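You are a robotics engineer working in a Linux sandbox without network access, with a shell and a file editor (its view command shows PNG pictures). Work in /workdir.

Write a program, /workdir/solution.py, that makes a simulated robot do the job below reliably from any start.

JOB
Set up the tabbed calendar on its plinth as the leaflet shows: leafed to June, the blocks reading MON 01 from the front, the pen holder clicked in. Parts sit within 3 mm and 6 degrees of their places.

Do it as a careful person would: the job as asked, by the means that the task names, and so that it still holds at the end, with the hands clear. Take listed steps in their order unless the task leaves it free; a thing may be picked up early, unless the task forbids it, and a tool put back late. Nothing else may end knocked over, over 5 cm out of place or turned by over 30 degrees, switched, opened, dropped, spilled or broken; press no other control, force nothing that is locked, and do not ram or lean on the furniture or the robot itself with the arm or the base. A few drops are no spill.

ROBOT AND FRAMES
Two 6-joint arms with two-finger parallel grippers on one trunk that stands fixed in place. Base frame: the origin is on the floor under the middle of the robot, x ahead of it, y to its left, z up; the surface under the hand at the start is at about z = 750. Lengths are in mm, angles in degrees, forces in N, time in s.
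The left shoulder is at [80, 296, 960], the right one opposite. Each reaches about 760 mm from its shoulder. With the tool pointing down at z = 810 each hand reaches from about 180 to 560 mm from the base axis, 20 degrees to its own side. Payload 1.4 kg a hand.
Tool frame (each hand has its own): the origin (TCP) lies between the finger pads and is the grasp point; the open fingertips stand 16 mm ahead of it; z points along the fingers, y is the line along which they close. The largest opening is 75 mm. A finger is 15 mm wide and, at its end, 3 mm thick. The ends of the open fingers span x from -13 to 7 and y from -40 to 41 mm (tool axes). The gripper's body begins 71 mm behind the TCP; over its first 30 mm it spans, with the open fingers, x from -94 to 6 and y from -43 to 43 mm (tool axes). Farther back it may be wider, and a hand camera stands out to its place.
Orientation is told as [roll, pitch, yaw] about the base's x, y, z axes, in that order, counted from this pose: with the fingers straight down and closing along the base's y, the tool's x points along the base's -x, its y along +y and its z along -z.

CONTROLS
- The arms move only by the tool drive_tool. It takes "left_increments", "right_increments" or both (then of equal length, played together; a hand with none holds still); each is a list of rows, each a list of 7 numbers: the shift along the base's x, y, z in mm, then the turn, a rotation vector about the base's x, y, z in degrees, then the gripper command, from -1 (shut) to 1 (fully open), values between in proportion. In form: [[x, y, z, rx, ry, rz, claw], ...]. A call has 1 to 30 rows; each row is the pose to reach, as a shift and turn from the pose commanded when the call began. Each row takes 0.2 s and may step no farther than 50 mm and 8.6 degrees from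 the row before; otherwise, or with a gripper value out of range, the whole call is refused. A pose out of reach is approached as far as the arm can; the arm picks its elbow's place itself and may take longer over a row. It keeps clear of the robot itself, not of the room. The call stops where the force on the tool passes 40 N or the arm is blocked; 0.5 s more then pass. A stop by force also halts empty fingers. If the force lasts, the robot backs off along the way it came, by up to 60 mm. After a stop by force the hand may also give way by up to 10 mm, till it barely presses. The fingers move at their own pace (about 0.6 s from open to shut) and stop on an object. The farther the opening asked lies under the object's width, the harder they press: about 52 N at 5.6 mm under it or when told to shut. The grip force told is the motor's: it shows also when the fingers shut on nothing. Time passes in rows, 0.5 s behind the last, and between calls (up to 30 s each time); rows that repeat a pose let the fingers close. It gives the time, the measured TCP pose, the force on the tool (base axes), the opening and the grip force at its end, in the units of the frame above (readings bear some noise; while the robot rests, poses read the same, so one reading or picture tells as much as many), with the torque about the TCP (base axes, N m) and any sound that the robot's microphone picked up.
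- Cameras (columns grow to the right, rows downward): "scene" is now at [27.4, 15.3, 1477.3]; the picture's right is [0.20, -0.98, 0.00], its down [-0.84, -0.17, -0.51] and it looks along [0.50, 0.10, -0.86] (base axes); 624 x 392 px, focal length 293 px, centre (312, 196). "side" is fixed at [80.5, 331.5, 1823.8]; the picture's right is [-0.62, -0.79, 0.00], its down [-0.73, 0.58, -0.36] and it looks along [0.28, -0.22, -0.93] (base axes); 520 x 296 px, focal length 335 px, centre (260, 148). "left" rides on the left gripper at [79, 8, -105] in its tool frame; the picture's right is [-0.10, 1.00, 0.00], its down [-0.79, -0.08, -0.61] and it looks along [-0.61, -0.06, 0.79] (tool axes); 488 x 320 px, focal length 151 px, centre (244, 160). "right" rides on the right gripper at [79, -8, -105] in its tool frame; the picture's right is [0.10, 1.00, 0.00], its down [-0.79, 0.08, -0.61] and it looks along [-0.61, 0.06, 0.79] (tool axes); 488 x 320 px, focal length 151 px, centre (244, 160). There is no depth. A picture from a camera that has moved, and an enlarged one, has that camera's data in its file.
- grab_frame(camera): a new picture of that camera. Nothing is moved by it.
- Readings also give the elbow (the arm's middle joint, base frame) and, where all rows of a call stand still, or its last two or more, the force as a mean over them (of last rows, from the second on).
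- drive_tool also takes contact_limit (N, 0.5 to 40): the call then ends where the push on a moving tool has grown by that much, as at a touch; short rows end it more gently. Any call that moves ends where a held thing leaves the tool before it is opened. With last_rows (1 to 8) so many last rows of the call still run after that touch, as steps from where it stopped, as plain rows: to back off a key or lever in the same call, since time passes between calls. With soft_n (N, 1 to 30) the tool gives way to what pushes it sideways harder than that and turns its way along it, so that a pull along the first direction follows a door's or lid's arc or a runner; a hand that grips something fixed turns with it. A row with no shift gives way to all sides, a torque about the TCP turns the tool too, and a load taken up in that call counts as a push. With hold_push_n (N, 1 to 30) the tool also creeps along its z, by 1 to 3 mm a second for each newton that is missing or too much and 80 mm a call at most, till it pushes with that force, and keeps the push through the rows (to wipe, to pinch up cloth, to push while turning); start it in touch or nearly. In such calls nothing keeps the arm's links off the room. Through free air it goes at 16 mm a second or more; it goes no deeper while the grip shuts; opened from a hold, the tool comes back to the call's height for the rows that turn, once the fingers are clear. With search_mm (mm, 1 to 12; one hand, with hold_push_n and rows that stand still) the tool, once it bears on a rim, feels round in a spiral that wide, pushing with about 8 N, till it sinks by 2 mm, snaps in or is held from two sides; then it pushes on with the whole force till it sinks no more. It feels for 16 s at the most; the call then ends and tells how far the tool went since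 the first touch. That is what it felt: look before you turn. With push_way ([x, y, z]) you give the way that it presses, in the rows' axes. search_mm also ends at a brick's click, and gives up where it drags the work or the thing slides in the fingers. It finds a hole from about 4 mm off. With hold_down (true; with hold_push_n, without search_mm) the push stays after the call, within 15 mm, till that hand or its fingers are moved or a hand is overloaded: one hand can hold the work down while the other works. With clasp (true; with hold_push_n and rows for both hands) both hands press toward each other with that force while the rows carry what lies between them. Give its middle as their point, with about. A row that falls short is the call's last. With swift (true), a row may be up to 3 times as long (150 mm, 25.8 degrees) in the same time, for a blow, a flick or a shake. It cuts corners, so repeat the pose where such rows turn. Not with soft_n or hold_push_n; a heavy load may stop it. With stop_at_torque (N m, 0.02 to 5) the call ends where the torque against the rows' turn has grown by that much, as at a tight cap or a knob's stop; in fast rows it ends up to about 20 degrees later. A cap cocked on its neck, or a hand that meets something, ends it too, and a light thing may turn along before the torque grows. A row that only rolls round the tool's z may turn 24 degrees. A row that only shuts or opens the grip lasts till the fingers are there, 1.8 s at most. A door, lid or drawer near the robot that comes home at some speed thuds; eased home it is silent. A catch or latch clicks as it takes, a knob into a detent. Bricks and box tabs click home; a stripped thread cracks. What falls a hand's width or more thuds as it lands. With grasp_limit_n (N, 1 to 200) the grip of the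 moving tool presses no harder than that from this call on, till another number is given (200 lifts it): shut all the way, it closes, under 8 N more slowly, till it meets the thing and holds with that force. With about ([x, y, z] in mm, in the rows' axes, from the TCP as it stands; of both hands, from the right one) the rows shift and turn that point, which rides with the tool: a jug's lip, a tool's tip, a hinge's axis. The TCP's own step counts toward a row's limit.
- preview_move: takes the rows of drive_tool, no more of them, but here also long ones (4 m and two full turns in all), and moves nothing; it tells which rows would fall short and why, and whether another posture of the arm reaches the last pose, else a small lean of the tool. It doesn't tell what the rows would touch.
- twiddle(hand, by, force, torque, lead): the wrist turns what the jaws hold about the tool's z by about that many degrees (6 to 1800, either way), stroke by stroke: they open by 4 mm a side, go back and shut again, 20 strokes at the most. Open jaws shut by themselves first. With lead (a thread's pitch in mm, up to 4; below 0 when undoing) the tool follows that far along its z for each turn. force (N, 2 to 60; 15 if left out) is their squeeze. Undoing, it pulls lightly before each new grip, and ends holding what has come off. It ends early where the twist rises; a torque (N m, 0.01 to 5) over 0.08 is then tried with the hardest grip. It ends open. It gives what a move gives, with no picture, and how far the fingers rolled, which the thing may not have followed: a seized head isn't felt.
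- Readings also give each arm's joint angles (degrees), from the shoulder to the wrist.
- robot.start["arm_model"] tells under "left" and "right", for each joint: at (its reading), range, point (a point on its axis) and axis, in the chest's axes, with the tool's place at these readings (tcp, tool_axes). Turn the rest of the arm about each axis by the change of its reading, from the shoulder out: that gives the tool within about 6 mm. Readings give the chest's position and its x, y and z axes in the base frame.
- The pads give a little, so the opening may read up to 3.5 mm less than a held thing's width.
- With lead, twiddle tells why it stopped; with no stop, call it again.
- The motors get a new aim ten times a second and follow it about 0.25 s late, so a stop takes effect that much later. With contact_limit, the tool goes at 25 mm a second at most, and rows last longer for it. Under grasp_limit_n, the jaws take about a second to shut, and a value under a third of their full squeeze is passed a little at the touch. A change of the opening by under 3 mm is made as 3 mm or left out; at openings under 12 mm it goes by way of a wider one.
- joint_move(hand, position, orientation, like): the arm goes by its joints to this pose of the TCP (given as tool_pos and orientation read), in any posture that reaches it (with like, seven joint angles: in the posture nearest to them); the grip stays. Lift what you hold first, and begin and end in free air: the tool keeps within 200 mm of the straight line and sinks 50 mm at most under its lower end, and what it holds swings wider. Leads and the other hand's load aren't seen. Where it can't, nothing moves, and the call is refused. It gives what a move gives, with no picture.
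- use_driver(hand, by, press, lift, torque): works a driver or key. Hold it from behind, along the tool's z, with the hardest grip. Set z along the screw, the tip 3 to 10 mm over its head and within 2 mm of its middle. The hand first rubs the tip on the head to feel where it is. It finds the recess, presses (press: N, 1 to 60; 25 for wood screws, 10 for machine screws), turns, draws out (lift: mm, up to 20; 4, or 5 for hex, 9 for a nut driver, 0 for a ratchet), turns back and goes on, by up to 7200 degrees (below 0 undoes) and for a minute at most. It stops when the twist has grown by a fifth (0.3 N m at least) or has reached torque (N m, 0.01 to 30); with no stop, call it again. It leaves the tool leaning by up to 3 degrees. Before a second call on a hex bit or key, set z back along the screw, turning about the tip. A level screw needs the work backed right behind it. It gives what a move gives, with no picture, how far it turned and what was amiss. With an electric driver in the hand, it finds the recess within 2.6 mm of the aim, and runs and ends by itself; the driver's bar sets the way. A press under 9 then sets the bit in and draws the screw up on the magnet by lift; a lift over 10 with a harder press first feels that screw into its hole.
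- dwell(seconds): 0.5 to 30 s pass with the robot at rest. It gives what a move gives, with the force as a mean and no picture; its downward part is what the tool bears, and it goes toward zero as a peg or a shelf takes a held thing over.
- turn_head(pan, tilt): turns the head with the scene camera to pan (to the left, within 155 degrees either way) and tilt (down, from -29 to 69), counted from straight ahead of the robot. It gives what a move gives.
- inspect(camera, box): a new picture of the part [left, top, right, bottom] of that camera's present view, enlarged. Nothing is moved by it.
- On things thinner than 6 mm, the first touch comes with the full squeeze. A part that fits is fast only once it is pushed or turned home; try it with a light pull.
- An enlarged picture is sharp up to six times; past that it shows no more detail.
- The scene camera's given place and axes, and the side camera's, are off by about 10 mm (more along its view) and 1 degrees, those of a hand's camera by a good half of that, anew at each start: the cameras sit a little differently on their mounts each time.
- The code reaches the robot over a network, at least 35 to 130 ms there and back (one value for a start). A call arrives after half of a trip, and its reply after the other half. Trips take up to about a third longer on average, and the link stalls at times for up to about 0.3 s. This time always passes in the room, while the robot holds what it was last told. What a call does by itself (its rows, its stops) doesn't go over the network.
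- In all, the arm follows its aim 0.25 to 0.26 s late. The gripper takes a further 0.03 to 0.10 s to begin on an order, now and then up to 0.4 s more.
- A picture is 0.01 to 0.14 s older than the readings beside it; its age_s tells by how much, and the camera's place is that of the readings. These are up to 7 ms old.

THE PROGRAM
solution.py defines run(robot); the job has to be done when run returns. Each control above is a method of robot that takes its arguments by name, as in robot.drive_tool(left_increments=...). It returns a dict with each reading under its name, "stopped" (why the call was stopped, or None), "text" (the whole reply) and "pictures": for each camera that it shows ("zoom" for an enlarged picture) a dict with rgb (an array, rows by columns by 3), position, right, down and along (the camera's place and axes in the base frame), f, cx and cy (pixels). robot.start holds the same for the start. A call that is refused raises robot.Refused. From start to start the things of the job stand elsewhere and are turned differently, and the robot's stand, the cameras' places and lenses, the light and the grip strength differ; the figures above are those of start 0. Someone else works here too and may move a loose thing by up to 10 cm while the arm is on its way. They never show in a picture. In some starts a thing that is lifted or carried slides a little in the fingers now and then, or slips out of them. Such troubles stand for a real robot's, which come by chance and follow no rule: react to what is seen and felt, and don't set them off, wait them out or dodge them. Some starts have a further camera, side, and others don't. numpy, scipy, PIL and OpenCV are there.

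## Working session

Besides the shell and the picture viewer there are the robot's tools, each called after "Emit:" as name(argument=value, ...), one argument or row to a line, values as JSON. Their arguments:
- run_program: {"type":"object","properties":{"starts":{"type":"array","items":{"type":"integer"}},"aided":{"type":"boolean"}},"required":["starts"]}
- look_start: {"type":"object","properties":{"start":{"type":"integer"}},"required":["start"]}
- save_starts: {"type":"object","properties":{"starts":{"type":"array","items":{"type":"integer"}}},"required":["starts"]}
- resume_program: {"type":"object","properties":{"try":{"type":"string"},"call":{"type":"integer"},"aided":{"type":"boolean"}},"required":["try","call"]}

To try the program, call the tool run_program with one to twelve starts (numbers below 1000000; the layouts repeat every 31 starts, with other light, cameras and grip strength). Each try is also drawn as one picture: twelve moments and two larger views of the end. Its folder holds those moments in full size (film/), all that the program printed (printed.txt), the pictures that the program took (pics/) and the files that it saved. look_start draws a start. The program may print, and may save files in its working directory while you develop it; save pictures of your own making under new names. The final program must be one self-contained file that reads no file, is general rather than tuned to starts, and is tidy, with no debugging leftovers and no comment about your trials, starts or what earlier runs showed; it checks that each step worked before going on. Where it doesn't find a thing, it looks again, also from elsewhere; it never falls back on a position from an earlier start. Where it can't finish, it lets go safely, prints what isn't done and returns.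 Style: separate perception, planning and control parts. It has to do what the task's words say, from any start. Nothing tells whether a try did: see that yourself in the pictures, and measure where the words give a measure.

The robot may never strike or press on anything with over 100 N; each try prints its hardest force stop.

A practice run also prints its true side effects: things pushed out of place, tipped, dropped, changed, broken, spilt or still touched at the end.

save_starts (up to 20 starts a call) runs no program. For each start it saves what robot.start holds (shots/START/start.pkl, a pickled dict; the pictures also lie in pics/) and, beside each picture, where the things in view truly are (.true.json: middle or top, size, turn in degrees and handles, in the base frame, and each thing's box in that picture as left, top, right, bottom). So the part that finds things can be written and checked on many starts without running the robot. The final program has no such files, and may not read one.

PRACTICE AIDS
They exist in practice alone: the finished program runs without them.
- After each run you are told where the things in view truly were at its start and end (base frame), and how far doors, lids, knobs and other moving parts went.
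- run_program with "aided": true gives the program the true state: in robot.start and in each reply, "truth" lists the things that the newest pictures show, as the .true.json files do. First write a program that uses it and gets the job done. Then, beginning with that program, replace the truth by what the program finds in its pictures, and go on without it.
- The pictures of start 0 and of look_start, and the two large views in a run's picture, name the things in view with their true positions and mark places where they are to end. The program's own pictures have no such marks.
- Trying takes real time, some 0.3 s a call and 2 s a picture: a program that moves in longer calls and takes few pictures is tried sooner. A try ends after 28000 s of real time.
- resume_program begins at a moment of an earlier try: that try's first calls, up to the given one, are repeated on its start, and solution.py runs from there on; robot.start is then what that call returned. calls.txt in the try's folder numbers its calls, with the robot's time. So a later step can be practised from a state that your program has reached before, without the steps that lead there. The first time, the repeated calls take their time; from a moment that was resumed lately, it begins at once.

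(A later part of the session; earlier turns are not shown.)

```bash
cd /workdir && cat src/geometry.py src/vision.py
```

```text
# ======================================================================
# Geometry: poses are 4 x 4 matrices, lengths are mm, angles are degrees
# ======================================================================
import itertools

import cv2
import numpy as np
from scipy.spatial.distance import cdist
from scipy.spatial.transform import Rotation

X, Y, Z = np.eye(3)
TOOL_DOWN = np.diag([-1.0, 1.0, -1.0])


def unit(v):
    v = np.asarray(v, float)
    return v / np.maximum(np.linalg.norm(v, axis=-1, keepdims=True), 1e-12)


def length(v):
    return float(np.linalg.norm(v))


def wrap(angle, period=360.0):
    return (angle + period / 2) % period - period / 2


def turn(rotvec):
    return Rotation.from_rotvec(np.radians(rotvec)).as_matrix()


def rx(angle):
    return turn(angle * X)


def ry(angle):
    return turn(angle * Y)


def rz(angle):
    return turn(angle * Z)


def rotvec_of(rotation):
    return np.degrees(Rotation.from_matrix(rotation[:3, :3]).as_rotvec())


def angle_between(a, b):
    return float(np.degrees(np.arccos(np.clip(unit(a) @ unit(b), -1, 1))))


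def nearest_rotation(matrix):
    u, _, v = np.linalg.svd(matrix)
    return u @ v


def axes_from(z, y):
    """The rotation with this z axis whose y axis lies nearest to y."""
    z = unit(z)
    y = unit(y - z * (z @ y))
    return np.column_stack([np.cross(y, z), y, z])


def pose(rotation=None, position=(0, 0, 0)):
    result = np.eye(4)
    if rotation is not None:
        result[:3, :3] = rotation[:3, :3]
    result[:3, 3] = position
    return result


def offset(x=0.0, y=0.0, z=0.0):
    return pose(None, (x, y, z))


def inverse(frame):
    return pose(frame[:3, :3].T, -frame[:3, :3].T @ frame[:3, 3])


def place_of(frame):
    return frame[:3, 3].copy()


def yaw_of(frame):
    return float(np.degrees(np.arctan2(frame[1, 0], frame[0, 0])))


def tilt_of(frame):
    return angle_between(frame[:3, 2], Z)


def transform(frame, points):
    return np.asarray(points, float) @ frame[:3, :3].T + frame[:3, 3]


def shifted(frame, shift):
    return pose(frame, frame[:3, 3] + shift)


def turned_about(frame, rotation, centre):
    return pose(rotation @ frame[:3, :3], centre + rotation @ (frame[:3, 3] - centre))


def nudged(frame, step):
    """The frame after a shift and a turn about its own origin, both in the outer axes."""
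    return pose(turn(step[3:6]) @ frame[:3, :3], frame[:3, 3] + step[:3])


def difference(goal, start):
    """The step for which nudged(start, step) is goal."""
    return np.r_[goal[:3, 3] - start[:3, 3], rotvec_of(goal[:3, :3] @ start[:3, :3].T)]


def box_corners(low, high):
    return np.array(list(itertools.product(*zip(low, high))), float)
from geometry import *
# ======================================================================
# Perception, general part: pictures, and fitting models of parts to them
# ======================================================================
PLAIN = np.zeros(3)
LIGHTER = np.ones(3) / np.sqrt(3)
DARKER = -LIGHTER


class View:
    """A picture together with the camera that took it."""

    def __init__(self, picture, camera):
        self.rgb = np.asarray(picture["rgb"], np.float32)[..., :3]
        self.size = np.array(self.rgb.shape[1::-1])
        self.focal = picture["f"]
        self.centre = np.array([picture["cx"], picture["cy"]])
        self.camera = camera
        self.smooth = cv2.GaussianBlur(self.rgb, (0, 0), 0.7)
        self.free = np.ones(self.rgb.shape[:2], np.uint8)

    @property
    def eye(self):
        return self.camera[:3, 3]

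    def project(self, points):
        local = (np.asarray(points, float) - self.eye) @ self.camera[:3, :3]
        return local[..., :2] / np.maximum(local[..., 2:], 1.0) * self.focal + self.centre

    def rays(self, pixels):
        flat = (np.asarray(pixels, float) - self.centre) / self.focal
        return np.concatenate([flat, np.ones_like(flat[..., :1])], -1) @ self.camera[:3, :3].T

    def on_level(self, pixels, height):
        rays = self.rays(pixels)
        return self.eye + rays * (height - self.eye[2]) / np.minimum(rays[..., 2:], -1e-3)

    def scale_at(self, point):
        """Pixels per mm at this point."""
        return self.focal / max((point - self.eye) @ self.camera[:3, 2], 20.0)

    def read(self, image, pixels):
        """The image's values at any array of pixel places."""
        flat = np.clip(pixels, -9, 9999).reshape(-1, 2).astype(np.float32) - 0.5
        padded = np.pad(flat, ((0, 512 - len(flat) % 512), (0, 0))).reshape(-1, 512, 2)
        values = cv2.remap(image, padded, None, cv2.INTER_LINEAR, borderMode=cv2.BORDER_REPLICATE)
        values = values.reshape(-1, *image.shape[2:])[:len(flat)]
        return values.reshape(*pixels.shape[:-1], *image.shape[2:])

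    def colours(self, points):
        return self.read(self.smooth, self.project(points))

    def shows(self, pixels, border=2):
        inside = ((pixels > border) & (pixels < self.size - border)).all(-1)
        return inside & (self.read(self.free, pixels) > 0)

    def hide(self, points, margin=3):
        """Marks the outline of a convex body as blocking the view."""
        hull = cv2.convexHull(np.clip(self.project(points), -9999, 9999).astype(np.int32))
        cv2.fillConvexPoly(self.free, hull, 0)
        cv2.polylines(self.free, [hull], True, 0, 2 * int(margin) + 1)


class Edges:
    """The edges of a part, in its own frame, cut into short straight pieces.

    A piece shows while the camera lies ahead of both of its two facings. It is looked for as
    a rise of its tint (a colour mix) in the direction of its side, or as any change of colour
    if its tint is PLAIN.
    """

    def __init__(self, piece=10.0):
        self.piece = piece
        self.table = np.zeros((0, 6, 3))
        self.prints = None

    @property
    def ends(self):
        return self.table[:, :2]

    def line(self, a, b, facings, side, tint, trim=0.8):
        a, b = np.array(a, float), np.array(b, float)
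        along = unit(b - a)
        count = max(1, round(length(b - a) / self.piece + 0.01))
        knots = np.linspace(a + trim * along, b - trim * along, count + 1)
        rest = np.tile(np.array([*unit(facings), side, tint], float), (count, 1, 1))
        self.table = np.r_[self.table, np.concatenate([knots[:-1, None], knots[1:, None], rest], 1)]
        return self

    def rim(self, points, normal, inward, tint, trim=0.8):
        """The border of a flat face with this normal."""
            self.line(a, b, (normal, normal), inward, tint, trim)
        return self

    def box(self, low, high, tint, crease=PLAIN):
        """A box, whose outline has this tint; crease is that of a side as against the top."""
        bounds = np.array([low, high], float)
        for axis in range(3):
            i, j = sorted({0, 1, 2} - {axis})
            for side_i, side_j in itertools.product((0, 1), repeat=2):
                ends = bounds.copy()
                ends[:, i], ends[:, j] = bounds[side_i, i], bounds[side_j, j]
                first, second = np.eye(3)[[i, j]] * [[2 * side_i - 1], [2 * side_j - 1]]
                self.line(*ends, (first, -second), -second, tint)
                self.line(*ends, (-first, second), -first, tint)
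                self.line(*ends, (first, second), -second, crease if j == 2 else PLAIN)
        return self

    def ring(self, height, radius, tint, facing=Z, side=-X, count=16):
        """A circle round the z axis; facing and side are given where it crosses the x axis."""
        half = radius * np.tan(np.pi / count)
        for k in range(count):
            rotation = rz(360 * k / count)
            a, b = (rotation @ [radius * np.cos(np.pi / count) ** 0.3, y, height] for y in (-half, half))
            self.line(a, b, [rotation @ facing] * 2, rotation @ side, tint, trim=0)
        return self

    def tube(self, low, high, radius, tint):
        """The outline of a cylinder round the z axis."""
        for angle, way in itertools.product(range(0, 360, 15), (12, -12)):
            a, b = (rz(angle) @ [radius, 0, z] for z in (low, high))
            self.line(a, b, (rz(angle + way) @ X, -rz(angle - way) @ X), -rz(angle) @ X, tint)
        return self

    def add(self, other, frame):
        table = other.table.copy()
        table[:, :5] = table[:, :5] @ frame[:3, :3].T
        table[:, :2] += frame[:3, 3]
        self.table = np.r_[self.table, table]
        return self

    def seen_from(self, eye):
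        """The ends, sides and tints of the pieces that show from this place."""
        facing = (self.table[:, 2:4] * unit(eye - self.ends.mean(1))[:, None]).sum(-1)
        shown = self.table[facing.min(1) > 0.02]
        return shown[:, :2], shown[:, 4], shown[:, 5]


def edge_pieces(view, model, frame):
    """Where the model's visible pieces lie: ends in space and in the picture, normals, tints."""
    ends, sides, tints = model.seen_from(transform(inverse(frame), view.eye))
    ends, sides = transform(frame, ends), sides @ frame[:3, :3].T
    pixels = view.project(ends)
    along = pixels[:, 1] - pixels[:, 0]
    normals = unit(along[:, ::-1] * [1, -1])
    toward = view.project(ends.mean(1) + sides) - view.project(ends.mean(1))
    normals *= np.where((normals * toward).sum(-1) < 0, -1, 1)[:, None]
    keep = view.shows(pixels).all(1) & (np.linalg.norm(along, axis=-1) > 1.5)
    return ends[keep], pixels[keep], normals[keep], tints[keep]


def edge_strength(rise, level, tints):
    """How much like the wanted edge each colour step is, for its brightness."""
    tinted = np.abs(tints).sum(-1) > 0
    strength = np.where(tinted, np.maximum((rise * tints).sum(-1), 0), np.linalg.norm(rise, axis=-1))
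    return strength, strength / (level + 25)


def find_edges(view, model, frame, reach):
    """For each visible piece, the edge found within reach (mm) to its sides.

    Gives the pieces' middles, the pixels found, the edges' normals and their clearness (0 to 1).
    """
    ends, pixels, normals, tints = edge_pieces(view, model, frame)
    middles = ends.mean(1)
    if not len(ends):
        return middles, pixels[:, 0], normals, np.zeros(0)
    depth = np.maximum((middles - view.eye) @ view.camera[:3, 2], 20)
    span = np.clip(reach * view.focal / depth, 2.0, 70.0)
    steps = np.arange(-int(span.max()) - 3, int(span.max()) + 3.1, 0.5)
    share = np.linspace(0.08, 0.92, 6)[None, :, None]
    base = pixels[:, :1] * (1 - share) + pixels[:, 1:] * share
    probes = base[:, :, None] + steps[:, None] * normals[:, None, None]
    profile = view.read(view.smooth, probes).mean(1)
    rise = profile[:, 4:] - profile[:, :-4]
    steps = steps[2:-2]
    strength, contrast = edge_strength(rise, profile[:, 2:-2].mean(-1), tints[:, None])
    peaks = np.zeros_like(strength, bool)
    peaks[:, 1:-1] = (strength[:, 1:-1] >= strength[:, :-2]) & (strength[:, 1:-1] > strength[:, 2:])
    peaks &= (np.abs(steps) <= span[:, None]) & view.shows(probes[:, 2, 2:-2])
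    clear = contrast / (contrast + 0.15) * peaks
    best = np.clip((clear * np.exp(-0.7 * (steps / span[:, None]) ** 2)).argmax(1), 1, len(steps) - 2)
    rows = np.arange(len(best))
    before, at, after = (strength[rows, best + k] for k in (-1, 0, 1))
    fraction = np.clip(0.5 * (after - before) / np.maximum(2 * at - before - after, 1e-6), -0.5, 0.5)
    found = view.project(middles) + (steps[best] + 0.5 * fraction)[:, None] * normals
    return middles, found, normals, np.clip((clear[rows, best] - 0.15) / 0.4, 0, 1)


def flat_pictures(view, squares, half):
    """The squares (frames, z outward) as seen from straight above, a pixel to a mm."""
    grid = np.arange(-half - 0.25, half + 0.3, 0.5)
    flat = np.stack(np.meshgrid(grid, grid), -1)
    points = np.einsum("nij,yxj->nyxi", squares[:, :3, :2], flat) + squares[:, None, None, :3, 3]
    fine = view.colours(points)
    return [cv2.GaussianBlur(cv2.resize(each, None, fx=0.5, fy=0.5, interpolation=cv2.INTER_AREA), (0, 0), 0.6)
            for each in fine]


def peak_of(scores):
    """The place of the highest score, counted from the middle, or None if it lies on the border."""
    row, column = np.unravel_index(scores.argmax(), scores.shape)
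    if not (0 < row < len(scores) - 1 and 0 < column < len(scores) - 1):
        return None
    lines = np.array([scores[row, column - 1:column + 2], scores[row - 1:row + 2, column]])
    fraction = 0.5 * (lines @ [-1, 0, 1]) / np.maximum(lines @ [-1, 2, -1], 1e-6)
    return np.array([column, row]) + fraction - (len(scores) - 1) / 2


class Prints:
    """Small pictures of what is printed on a part, each with its square's frame in the part's frame."""

    HALF = 9

    def __init__(self, squares, patterns):
        self.squares, self.patterns = np.array(squares), patterns

    def __getitem__(self, span):
        return Prints(self.squares[span], self.patterns[span])

    def matches(self, view, frame, reach):
        """For each square in view: its number, the pixel where it was found, its likeness, and how squarely it shows."""
        squares = frame @ self.squares
        corners = np.array([transform(square, box_corners([-self.HALF, -self.HALF, 0], [self.HALF, self.HALF, 0]))
                            for square in squares])
        facing = (unit(view.eye - squares[:, :3, 3]) * squares[:, :3, 2]).sum(-1)
        shown = np.flatnonzero((facing > 0.1) & view.shows(view.project(corners)).all(1))
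        for k, picture in zip(shown, flat_pictures(view, squares[shown], self.HALF + int(reach) + 2)):
            scores = cv2.matchTemplate(picture, self.patterns[k], cv2.TM_CCOEFF_NORMED)
            peak = peak_of(scores)
            place = transform(squares[k], [0, 0, 0] if peak is None else [*peak, 0])
            yield k, view.project(place), 0.0 if peak is None else float(scores.max()), facing[k]


def find_prints(view, prints, frame, reach):
    """As find_edges, with each square as two edges: one across the picture, one down it."""
    found = list(prints.matches(view, frame, reach)) * 2
    middles = transform(frame, prints.squares[[each[0] for each in found], :3, 3])
    likeness = np.array([each[2] for each in found])
    return (middles, np.array([each[1] for each in found]).reshape(-1, 2),
            np.repeat(np.eye(2), len(found) // 2, 0), np.clip((likeness - 0.45) / 0.3, 0, 1))


class Fit:
    """A fitted pose, the share and the number of pieces that lie on edges, and its spread."""

    def __init__(self, frame, support, count, spread):
        self.frame, self.support, self.count, self.spread = frame, support, count, spread


def fit_pose(sources, guess, doubt, reaches, start):
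    """Moves a part from its guessed pose onto what is found of it. A source is a view and a model.

    doubt tells how far the guess may be off: three shifts and three turns, in the outer axes.
    """
    prior = np.diag(1 / np.square(np.asarray(doubt, float)))
    frame = start
    normal, support, count = prior, 0.0, 0
    for reach in reaches:
        found = [(find_prints if isinstance(model, Prints) else find_edges)(view, model, frame, reach)
                 for view, model in sources]
        local = [transform(inverse(frame), each[0]) for each in found]
        for _ in range(4):
            normal, pull, near = prior.copy(), prior @ difference(guess, frame), []
            for (view, _), points, (_, pixels, normals, clear) in zip(sources, local, found):
                points = transform(frame, points)
                depth = np.maximum((points - view.eye) @ view.camera[:3, 2], 20)
                at = view.project(points)
                lean = -((at - view.centre) * normals).sum(-1, keepdims=True) / view.focal
                slope = np.c_[normals, lean] @ view.camera[:3, :3].T * (view.focal / depth)[:, None]
                slope = np.c_[slope, np.radians(np.cross(points - frame[:3, 3], slope))]
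                miss = ((pixels - at) * normals).sum(-1)
                noise = np.hypot(0.5, 0.15 * view.focal / depth)
                width = np.maximum(noise, 0.3 * reach * view.focal / depth)
                weight = clear / (1 + (miss / width) ** 2) ** 2 / noise ** 2
                normal += slope.T @ (slope * weight[:, None])
                pull += slope.T @ (miss * weight)
                near.append((np.abs(miss) < 1.6 * noise) * np.minimum(2 * clear, 1))
            frame = nudged(frame, np.linalg.solve(normal, pull))
        near = np.concatenate(near)
        support, count = (float(near.mean()) if len(near) else 0.0), int(near.sum())
    return Fit(frame, support, count, np.sqrt(np.diag(np.linalg.inv(normal))))


def rank_poses(view, model, frames, blur):
    """A score for each of many similar poses: how well the model's edges lie on edges there."""
    frames = np.asarray(frames)
    ends, sides, tints = model.seen_from(transform(inverse(frames[0]), view.eye))
    if not len(ends):
        return np.zeros(len(frames))
    sigma = float(np.clip(blur * view.scale_at(transform(frames[0], ends.mean((0, 1)))), 0.7, 25))
    image = cv2.GaussianBlur(view.rgb, (0, 0), sigma)
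    middles = ends.mean(1)
    points = np.concatenate([middles, middles + unit(ends[:, 1] - ends[:, 0]), middles + sides])
    pixels = view.project(points @ frames[:, :3, :3].transpose(0, 2, 1) + frames[:, None, :3, 3])
    centres, ahead, aside = np.split(pixels, 3, axis=1)
    normals = unit((ahead - centres)[..., ::-1] * [1, -1])
    normals *= np.sign((normals * (aside - centres)).sum(-1, keepdims=True))
    inner, outer = (view.read(image, centres + side * 1.3 * sigma * normals) for side in (1, -1))
    _, contrast = edge_strength(inner - outer, (inner + outer).mean(-1) / 2, tints)
    return np.where(view.shows(centres), contrast / (contrast + 0.2), 0.15).mean(1)


def search_pose(view, model, guess, doubt, size, seed):
    """Narrows a cloud of poses round the guess down on those that suit the picture best."""
    chance = np.random.default_rng(seed)
    doubt = np.asarray(doubt, float)
    mean, spread = np.zeros(6), np.eye(6)
    lever = np.repeat([1.0, np.radians(size)], 3) * doubt
    for _ in range(8):
        draws = chance.multivariate_normal(mean, spread, 300)
        draws[0] = mean
        frames = np.tile(guess, (len(draws), 1, 1))
        frames[:, :3, :3] = turn(draws[:, 3:] * doubt[3:]) @ guess[:3, :3]
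        frames[:, :3, 3] += draws[:, :3] * doubt[:3]
        across = np.linalg.eigvalsh(spread * np.outer(lever, lever))[-2]
        blur = np.clip(0.4 * np.sqrt(across), 0.02 * size, 0.08 * size + 1)
        scores = rank_poses(view, model, frames, blur) - 0.001 * (draws ** 2).sum(1)
        best = draws[np.argsort(-scores)[:20]]
        mean, spread = best[:10].mean(0), 0.85 * np.cov(best.T) + 0.15 * spread
    return nudged(guess, mean * doubt)


def sweep_poses(view, model, guess, reach, yaws):
    """For each of these turns about the vertical, the best pose within reach (mm) of the guess; the best first."""
    steps = np.linspace(-reach, reach, 11)
    ranked = []
    for yaw in yaws:
        frames = [pose(rz(yaw) @ guess[:3, :3], place_of(guess) + [x, y, 0]) for x in steps for y in steps]
        scores = rank_poses(view, model, frames, 0.11 * reach)
        ranked.append((scores.max(), frames[scores.argmax()]))
    return [frame for _, frame in sorted(ranked, key=lambda each: -each[0])]


def locate(view, model, guess, doubt, enough=0.7):
    """The model's pose in one picture; searches widely if the nearest fit is not good enough."""
    def worth(fit):
        return fit.count * fit.support - 0.5 * np.square(difference(fit.frame, guess) / doubt).sum()

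    def refined(start):
        if model.prints is None:
            return max((fit_pose([(view, model)], guess, doubt, reaches, start) for reaches in ((4, 2.5, 1.5, 1), (1.5, 1.5, 1))), key=worth)
        start = fit_pose([(view, model.prints)], guess, doubt, (18, 12, 6, 3), start).frame
        return fit_pose([(view, model), (view, model.prints)], guess, doubt, (2, 1.5, 1), start)

    best = refined(guess)
    for seed in range(4):
        if best.support >= enough + 0.1 * (seed == 0):
            break
        best = max(best, refined(search_pose(view, model, guess, doubt, length(model.ends.std((0, 1))), seed)), key=worth)
    return best


def tones_of(colours, white):
    """Redness, blueness and brightness, as logarithms and as against this white."""
    logs = np.log((colours + 1) / white)
    return np.stack([logs[..., 0] - logs[..., 1], logs[..., 2] - logs[..., 1], logs.mean(-1)], -1)


class Patch:
    """A level rectangle of one tone by which a thing can be told, in the thing's frame."""

    STEP = 3.0
    GRID = np.stack(np.meshgrid(np.arange(120, 820, STEP), np.arange(-700, 800, STEP), [0], indexing="ij"), -1)[:, :, 0]

    def __init__(self, middle, size, tone, leeway):
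        self.middle, self.size, self.tone, self.leeway = (np.array(each, float) for each in (middle, size, tone, leeway))

    def likeness(self, view, points, white):
        misfit = (tones_of(view.colours(points), white) - self.tone) / self.leeway
        return np.float32(np.exp(-0.5 * np.square(misfit).sum(-1)) * view.shows(view.project(points)))

    def kernel(self, yaw):
        """Weights that add up the patch and take off a band round it."""
        steps = np.arange(-(half := int(length(self.size) / 2 / self.STEP) + 6), half + 1) * self.STEP
        local = np.stack(np.meshgrid(steps, steps, indexing="ij"), -1) @ rz(yaw)[:2, :2]
        beyond = (np.abs(local) - self.size / 2).max(-1)
        inner, band = beyond < 0, (beyond > 2) & (beyond < 14)
        return np.float32(inner / inner.sum() - 0.7 * band / band.sum())

    def spots(self, view, height, white, allowed, count):
        """The likeliest poses of the thing if it stands at this height, at places that are allowed."""
        points = self.GRID + (height + self.middle[2]) * Z
        likeness = self.likeness(view, points, white)
        yaws = np.arange(0, 180, np.clip(900 / self.size[0], 3, 30))
        scores = np.array([cv2.filter2D(likeness, -1, self.kernel(yaw), borderType=cv2.BORDER_CONSTANT) for yaw in yaws])
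        best = scores.max(0) * allowed(points)
        for _ in range(count):
            at = np.unravel_index(best.argmax(), best.shape)
            if best[at] < 0.04:
                return
            yield pose(rz(yaws[scores[:, at[0], at[1]].argmax()]), points[at])
            best[np.linalg.norm(points - points[at], axis=-1) < max(0.8 * self.size[1], 24)] = 0
```

```bash
cd /workdir && cat src/arms.py src/eyes.py
```

```text
from parts import *
# ======================================================================
# Control: kinematics, and a hand that makes up for friction and offsets
# ======================================================================
ROW_MM, ROW_DEGREES = 44.0, 7.6
FULL_OPENING = 75.0
FINE = (0.7, 0.7, 1.0, 1.0, 1.0, 0.7)


class Chain:
    """The kinematics of one arm."""

    MOVING = [0, 1, 3, 4, 5, 6]
    STRAIGHT_ELBOW = 26.0

    def __init__(self, model, chest):
        self.rest = np.array(model["at"])[self.MOVING]
        self.low, self.high = np.array(model["range"])[self.MOVING].T
        self.points = transform(chest, np.array(model["point"])[self.MOVING])
        self.axes = unit(np.array(model["axis"])[self.MOVING] @ chest[:3, :3].T)
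        self.tool = chest @ pose(nearest_rotation(np.array(model["tool_axes"]).T), model["tcp"])
        self.skews = np.cross(np.eye(3), self.axes[:, None])
        self.squares = self.skews @ self.skews

    def links(self, joints):
        """The tool's pose, and a point on each joint's axis with that axis."""
        angles = np.radians(joints - self.rest)[:, None, None]
        turns = np.eye(3) + np.sin(angles) * self.skews + (1 - np.cos(angles)) * self.squares
        rotation, shift, points, axes = np.eye(3), np.zeros(3), np.zeros((6, 3)), np.zeros((6, 3))
        for k in range(6):
            points[k], axes[k] = rotation @ self.points[k] + shift, rotation @ self.axes[k]
            rotation = rotation @ turns[k]
            shift = points[k] - rotation @ self.points[k]
        return pose(rotation, shift) @ self.tool, points, axes

    def forward(self, joints):
        return self.links(joints)[0]

    def jacobian(self, joints, point):
        """How a point that rides on the tool shifts and turns for a degree of each joint."""
        _, points, axes = self.links(joints)
        return np.r_[np.radians(np.cross(axes, point - points)).T, axes.T]

    def solve(self, goal, seed):
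        """The joint angles nearest to this pose, and by how many mm they miss it."""
        joints = np.array(seed, float)
        for _ in range(30):
            tool, points, axes = self.links(joints)
            miss = difference(goal, tool) * [1, 1, 1, 3, 3, 3]
            if length(miss) < 0.02:
                break
            slope = np.r_[np.radians(np.cross(axes, tool[:3, 3] - points)).T, 3 * axes.T]
            step = np.linalg.solve(slope.T @ slope + 0.02 * np.eye(6), slope.T @ miss)
            moved = np.clip(joints + step * min(1, 25 / np.abs(step).max()), self.low, self.high)
            if length(moved - joints) < 0.002:
                break
            joints = moved
        return joints, length(miss)

    def room(self, joints):
        """Degrees to the nearest end of a joint's range, or to an elbow too straight to be steered well."""
        return float(min(*(joints - self.low), *(self.high - joints), joints[2] - self.STRAIGHT_ELBOW))

    def telling_part(self, joints, change):
        """A change of the joints without the part that hardly moves the tool."""
        slope = self.jacobian(joints, place_of(self.forward(joints))) * np.repeat([1, 4], 3)[:, None]
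        return np.linalg.solve(slope.T @ slope + 2 * np.eye(6), slope.T @ slope @ change)


class Link:
    """The robot and its newest readings."""

    def __init__(self, robot):
        self.robot = robot
        self.readings = dict(robot.start)

    def call(self, control, **arguments):
        reply = getattr(self.robot, control)(**arguments)
        self.readings.update(reply)
        return reply

    def picture(self, camera, box=None):
        if box is None:
            return self.call("grab_frame", camera=camera)["pictures"][camera]
        return self.call("inspect", camera=camera, box=[int(edge) for edge in box])["pictures"]["zoom"]


class Hand:
    """One arm. Poses are true ones: the motors' readings corrected by the offsets learnt so far."""

    DEAD_BAND = np.array([0.33, 0.75, 0.6, 0.45, 0.45, 0.55])
    RIPPLE = np.array([0.07, 0.15, 0.15, 0.14, 0.14, 0.15])
    POSE_NOISE = np.array([1.5, 1.5, 1.5, 0.3, 0.3, 0.3])
    OFFSET_DOUBT = np.array([1.2, 0.7, 0.8, 3.5, 2.5, 3.5, 18, 14, 8])

    def __init__(self, link, name):
        self.link, self.name = link, name
        readings = link.readings
        chest = pose(nearest_rotation(np.array(readings["chest axes"]).T), readings["chest position"])
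        self.chain = Chain(readings["arm_model"][name], chest)
        self.aim = self.motor_pose()
        self.claw = float(np.clip(2 * self.opening / FULL_OPENING - 1, -1, 1))
        self.leads = np.array([-self.DEAD_BAND, self.DEAD_BAND])
        self.offsets, self.offset_spread = np.zeros(9), np.diag(self.OFFSET_DOUBT ** 2)
        self.halted = None

    def reading(self, key):
        return np.array(self.link.readings[f"{self.name}_{key}"], float)

    @property
    def opening(self):
        return float(self.reading("gripper_width"))

    def motor_pose(self):
        rotation = Rotation.from_euler("xyz", self.reading("orientation"), degrees=True).as_matrix()
        return pose(rotation @ TOOL_DOWN, self.reading("tool_pos"))

    @property
    def joints(self):
        return self.chain.solve(self.motor_pose(), self.reading("joint angles")[Chain.MOVING])[0]

    def pose_at(self, joints):
        return shifted(self.chain.forward(joints + self.offsets[:6]), self.offsets[6:])

    @property
    def pose(self):
        return self.pose_at(self.joints)

    def joints_for(self, goal, seed=None):
        """The motor angles for a true pose, or None if it is out of reach."""
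        goal = shifted(goal, -self.offsets[6:])
        for start in (seed, self.chain.rest):
            if start is not None:
                joints, miss = self.chain.solve(goal, start)
                if miss < 0.5:
                    return joints - self.offsets[:6]
        return None

    def room_at(self, goal):
        joints = self.joints_for(goal)
        return -90.0 if joints is None else self.chain.room(joints)

    def offset_slope(self, joints, point):
        return np.c_[self.chain.jacobian(joints, point - self.offsets[6:]), np.eye(6, 3)]

    def spread_at(self, joints, point):
        """The covariance of the pose of a point that rides on the tool."""
        slope = self.offset_slope(joints, point)
        return slope @ self.offset_spread @ slope.T + np.diag(np.square(self.POSE_NOISE))

    def doubt_at(self, point):
        """How far off a thing at this point may seem to the hand: three shifts and three turns."""
        return np.sqrt(np.diag(self.spread_at(self.joints, point))) + np.repeat([2.5, 0.7], 3)

    def learn_offsets(self, seen, known):
        """Corrects the offsets from the pose at which a part with a known pose was seen."""
        joints, tool = self.joints, self.pose
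        slope = self.offset_slope(joints, place_of(tool))
        gain = self.offset_spread @ slope.T @ np.linalg.inv(self.spread_at(joints, place_of(tool)))
        self.offsets += gain @ difference(known @ inverse(seen) @ tool, tool)
        self.offset_spread -= gain @ slope @ self.offset_spread

    def send(self, aims, **options):
        """Drives the motors through these poses. Tells whether the last one was commanded."""
        rows, self.halted = [], None
        for aim in aims:
            before = rows[-1] if rows else self.aim
            step = difference(aim, before)
            count = int(max(length(step[:3]) / 49, length(step[3:]) / 8.4)) + 1
            rows += [nudged(before, step * (k + 1) / count) for k in range(count)]
        for first in range(0, len(rows), 18):
            part = rows[first:first + 18]
            increments = [[*map(float, difference(row, self.aim)), self.claw] for row in part]
            reply = self.link.call("drive_tool", **{f"{self.name}_increments": increments}, **options)
            self.halted = reply["stopped"] or next((key for key in reply if "out of reach" in key), None)
            self.aim = self.motor_pose() if self.halted else part[-1]
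            if self.halted:
                return False
        return True

    def follow(self, path, learn=True, **options):
        """Takes the joints along a path, each commanded ahead by the lead that its friction needs."""
        at, aims = self.joints, []
        for joints in path:
            way = np.clip((joints - at) / 0.08, -1, 1)
            lead = self.leads.mean(0) + way * (self.leads[1] - self.leads[0]) / 2
            aims.append(self.chain.forward(np.clip(joints + lead, self.chain.low + 0.3, self.chain.high - 0.3)))
            at = joints
        done = self.send(aims, **options)
        if done and learn:
            miss = np.clip(self.chain.telling_part(at, at - self.joints) * np.abs(way), -4, 4)
            own = np.clip(miss, -0.3, 0.3)
            self.leads += miss - own + 0.2 * own
            self.leads[(way > 0).astype(int), np.arange(6)] += 0.35 * own
            half = np.clip((self.leads[1] - self.leads[0]) / 2, 0.5 * self.DEAD_BAND, 1.8 * self.DEAD_BAND)
            self.leads = self.leads.mean(0) + [-half, half]
        return done

    def path_through(self, poses, pace=1.0):
        """Joint angles along straight lines through these poses, or None if one is out of reach."""
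        path, before = [self.joints], self.pose
        for goal in poses:
            step = difference(goal, before)
            count = int(max(length(step[:3]) / ROW_MM, length(step[3:]) / ROW_DEGREES) / pace) + 1
            for k in range(count):
                path.append(self.joints_for(nudged(before, step * (k + 1) / count), path[-1]))
                if path[-1] is None:
                    return None
            before = goal
        return path[1:]

    def path_over(self, stops, pace=1.0):
        """Joint angles along straight lines in joint space, eased at the ends of each."""
        path = [self.joints]
        for end in stops:
            start = path[-1]
            knots = [self.chain.forward(joints) for joints in np.linspace(start, end, 9)]
            steps = np.array([difference(b, a) for a, b in zip(knots, knots[1:])])
            rows = 8 * max(np.linalg.norm(steps[:, :3], axis=1).max() / ROW_MM,
                           np.linalg.norm(steps[:, 3:], axis=1).max() / ROW_DEGREES) / pace
            speeds = np.r_[0.5, np.ones(int(rows)), 0.5]
            path += [start + (end - start) * share for share in np.cumsum(speeds) / speeds.sum()]
        return path[1:]

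    def glide(self, *poses, pace=1.0, **options):
        path = self.path_through(poses, pace)
        return path is not None and self.follow(path, **options)

    def swing(self, goal, pace=1.0, **options):
        end = self.joints_for(goal, self.joints)
        return end is not None and self.follow(self.path_over([end], pace), **options)

    def settle(self, goal, point=None, within=FINE, tries=7):
        """Brings a point of the tool frame to its place, moving only the joints that help.

        within gives the error to put up with: three shifts and three turns, in the base axes.
        """
        carried = offset(*(FINGERTIP if point is None else point))
        weights = 1 / np.array(within, float)
        for attempt in range(tries + 1):
            joints = self.joints
            at = self.pose_at(joints) @ carried
            miss = difference(goal @ carried, at) * weights
            if np.abs(miss).max() < 1 or attempt == tries:
                break
            if np.abs(miss).max() > 8:
                moved = self.glide(goal, pace=0.4)
            else:
                slope = self.chain.jacobian(joints, place_of(at) - self.offsets[6:]) * weights[:, None]
                moved = self.follow([joints + self.steadiest_step(slope, miss)])
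            if not moved:
                return False
        return bool(np.abs(miss).max() < 2)

    def steadiest_step(self, slope, miss):
        """The joint step that leaves the least error, given that each joint moved adds its ripple."""
        ripple = (slope ** 2).sum(0) * self.RIPPLE ** 2
        options = []
        for used in list(itertools.product((0.0, 1.0), repeat=6))[1:]:
            part = slope * used
            step = np.linalg.solve(part.T @ part + 0.01 * np.eye(6), part.T @ miss)
            options.append((length(miss - part @ step) ** 2 + ripple @ used, step))
        return min(options, key=lambda option: option[0])[1]

    def lean(self, shift, rows=1):
        """Commands the hand that much farther, so that it presses on what it touches."""
        return self.send([shifted(self.aim, np.multiply(shift, (k + 1) / rows)) for k in range(rows)])

    def relax(self):
        """Commands the hand to where it is, so that it does not spring away when it lets go."""
        self.leads = np.array([-self.DEAD_BAND, self.DEAD_BAND])
        return self.send([self.motor_pose()])

    def open_to(self, opening, **options):
        self.claw = float(np.clip(2 * opening / FULL_OPENING - 1, -1, 1))
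        return self.send([self.aim], **options)
from arms import *
# ======================================================================
# Perception: the cameras
# ======================================================================


def given_camera(picture):
    axes = np.column_stack([picture["right"], picture["down"], picture["along"]])
    return pose(nearest_rotation(axes), picture["position"])


class Camera:
    """A camera whose pose is kept more exactly than its pictures tell."""

    def __init__(self, link, name):
        self.link, self.name = link, name
        self.lens = link.robot.start["pictures"][name]
        self.pose = given_camera(self.lens)

    def scale_at(self, point):
        return View(self.lens, self.pose).scale_at(point)

    def look(self, points=None, margin=6):
        """A new view; with points, one enlarged on them."""
        camera, box = self.pose, None
        if points is not None:
            whole = View(self.lens, camera)
            pixels = whole.project(points)
            low, high = (np.clip(corner, 0, whole.size) for corner in (pixels.min(0) - margin, pixels.max(0) + margin))
            half = np.maximum(high - low, whole.size / 6) / 2
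            middle = np.clip((low + high) / 2, half, whole.size - half)
            box = np.r_[middle - half, middle + half] if (2 * half < 0.9 * whole.size).all() else None
        return View(self.link.picture(self.name, box), camera)

    def look_for(self, model, guess, doubt, hidden=()):
        """A view of where a part may be. hidden lists the bodies that block the view, by their corners."""
        corners = transform(guess, model.ends[:, 0])
        view = self.look(corners, 4 + 2 * max(doubt[:3]) * self.scale_at(corners.mean(0)))
        for points in hidden:
            view.hide(points)
        return view

    def sight(self, model, guess, doubt, least, hidden=()):
        """The pose of a part near the guessed one, or None if less than the least share of it shows."""
        fit = locate(self.look_for(model, guess, doubt, hidden), model, guess, doubt, least + 0.1)
        return fit.frame if fit.support >= least and fit.count >= 16 else None


class HandCamera(Camera):
    """The camera on a hand. Its place on the hand is measured on the outline of the fingers."""

    def __init__(self, hand):
        self.link, self.name, self.hand = hand.link, hand.name, hand
        self.lens = self.link.robot.start["pictures"][self.name]
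        self.mount = inverse(hand.motor_pose()) @ given_camera(self.lens)

    @property
    def pose(self):
        return self.hand.pose @ self.mount

    def aimed(self, rotation, target, distance, above=24.0):
        """The pose of a hand turned like this that shows a target so many degrees above its fingers."""
        sight = rotation @ self.mount[:3, :3] @ rx(above) @ Z
        return pose(rotation, target - distance * sight - rotation @ place_of(self.mount))

    def measure_mount(self):
        """Tells whether the fingers stood out well enough."""
        eye = offset(*place_of(self.mount))
        model = Edges().add(finger_edges(self.hand.opening), inverse(eye))
        view = Camera.look(self, transform(self.hand.pose @ eye, model.ends[:, 0]), margin=18)
        view.camera = self.mount
        fit = locate(view, model, eye, (5, 4, 5, 0.4, 0.4, 0.4), enough=0.85)
        if fit.support > 0.75:
            self.mount = eye @ inverse(fit.frame) @ self.mount
        return fit.support > 0.75

    def measure_grip(self, model, grip):
        """The hand's pose in the frame of the part that it holds, or None if that does not show there."""
        doubt = (3, 0.6, 3, 0.6, 4, 0.6)
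        view = self.look_for(model, self.hand.pose @ inverse(grip), doubt)
        view.camera = self.mount
        fit = locate(view, model, inverse(grip), doubt)
        return inverse(fit.frame) if fit.support > 0.45 else None

    def look(self, points=None, margin=6):
        view = super().look(points, margin)
        tool = self.hand.pose
        for side in (1, -1):
            view.hide(transform(tool, finger_points(FINGER_HULL, side, self.hand.opening)), 2)
        view.hide(transform(tool, box_corners([-60, -50, -90], [14, 50, -56])), 2)
        return view
```

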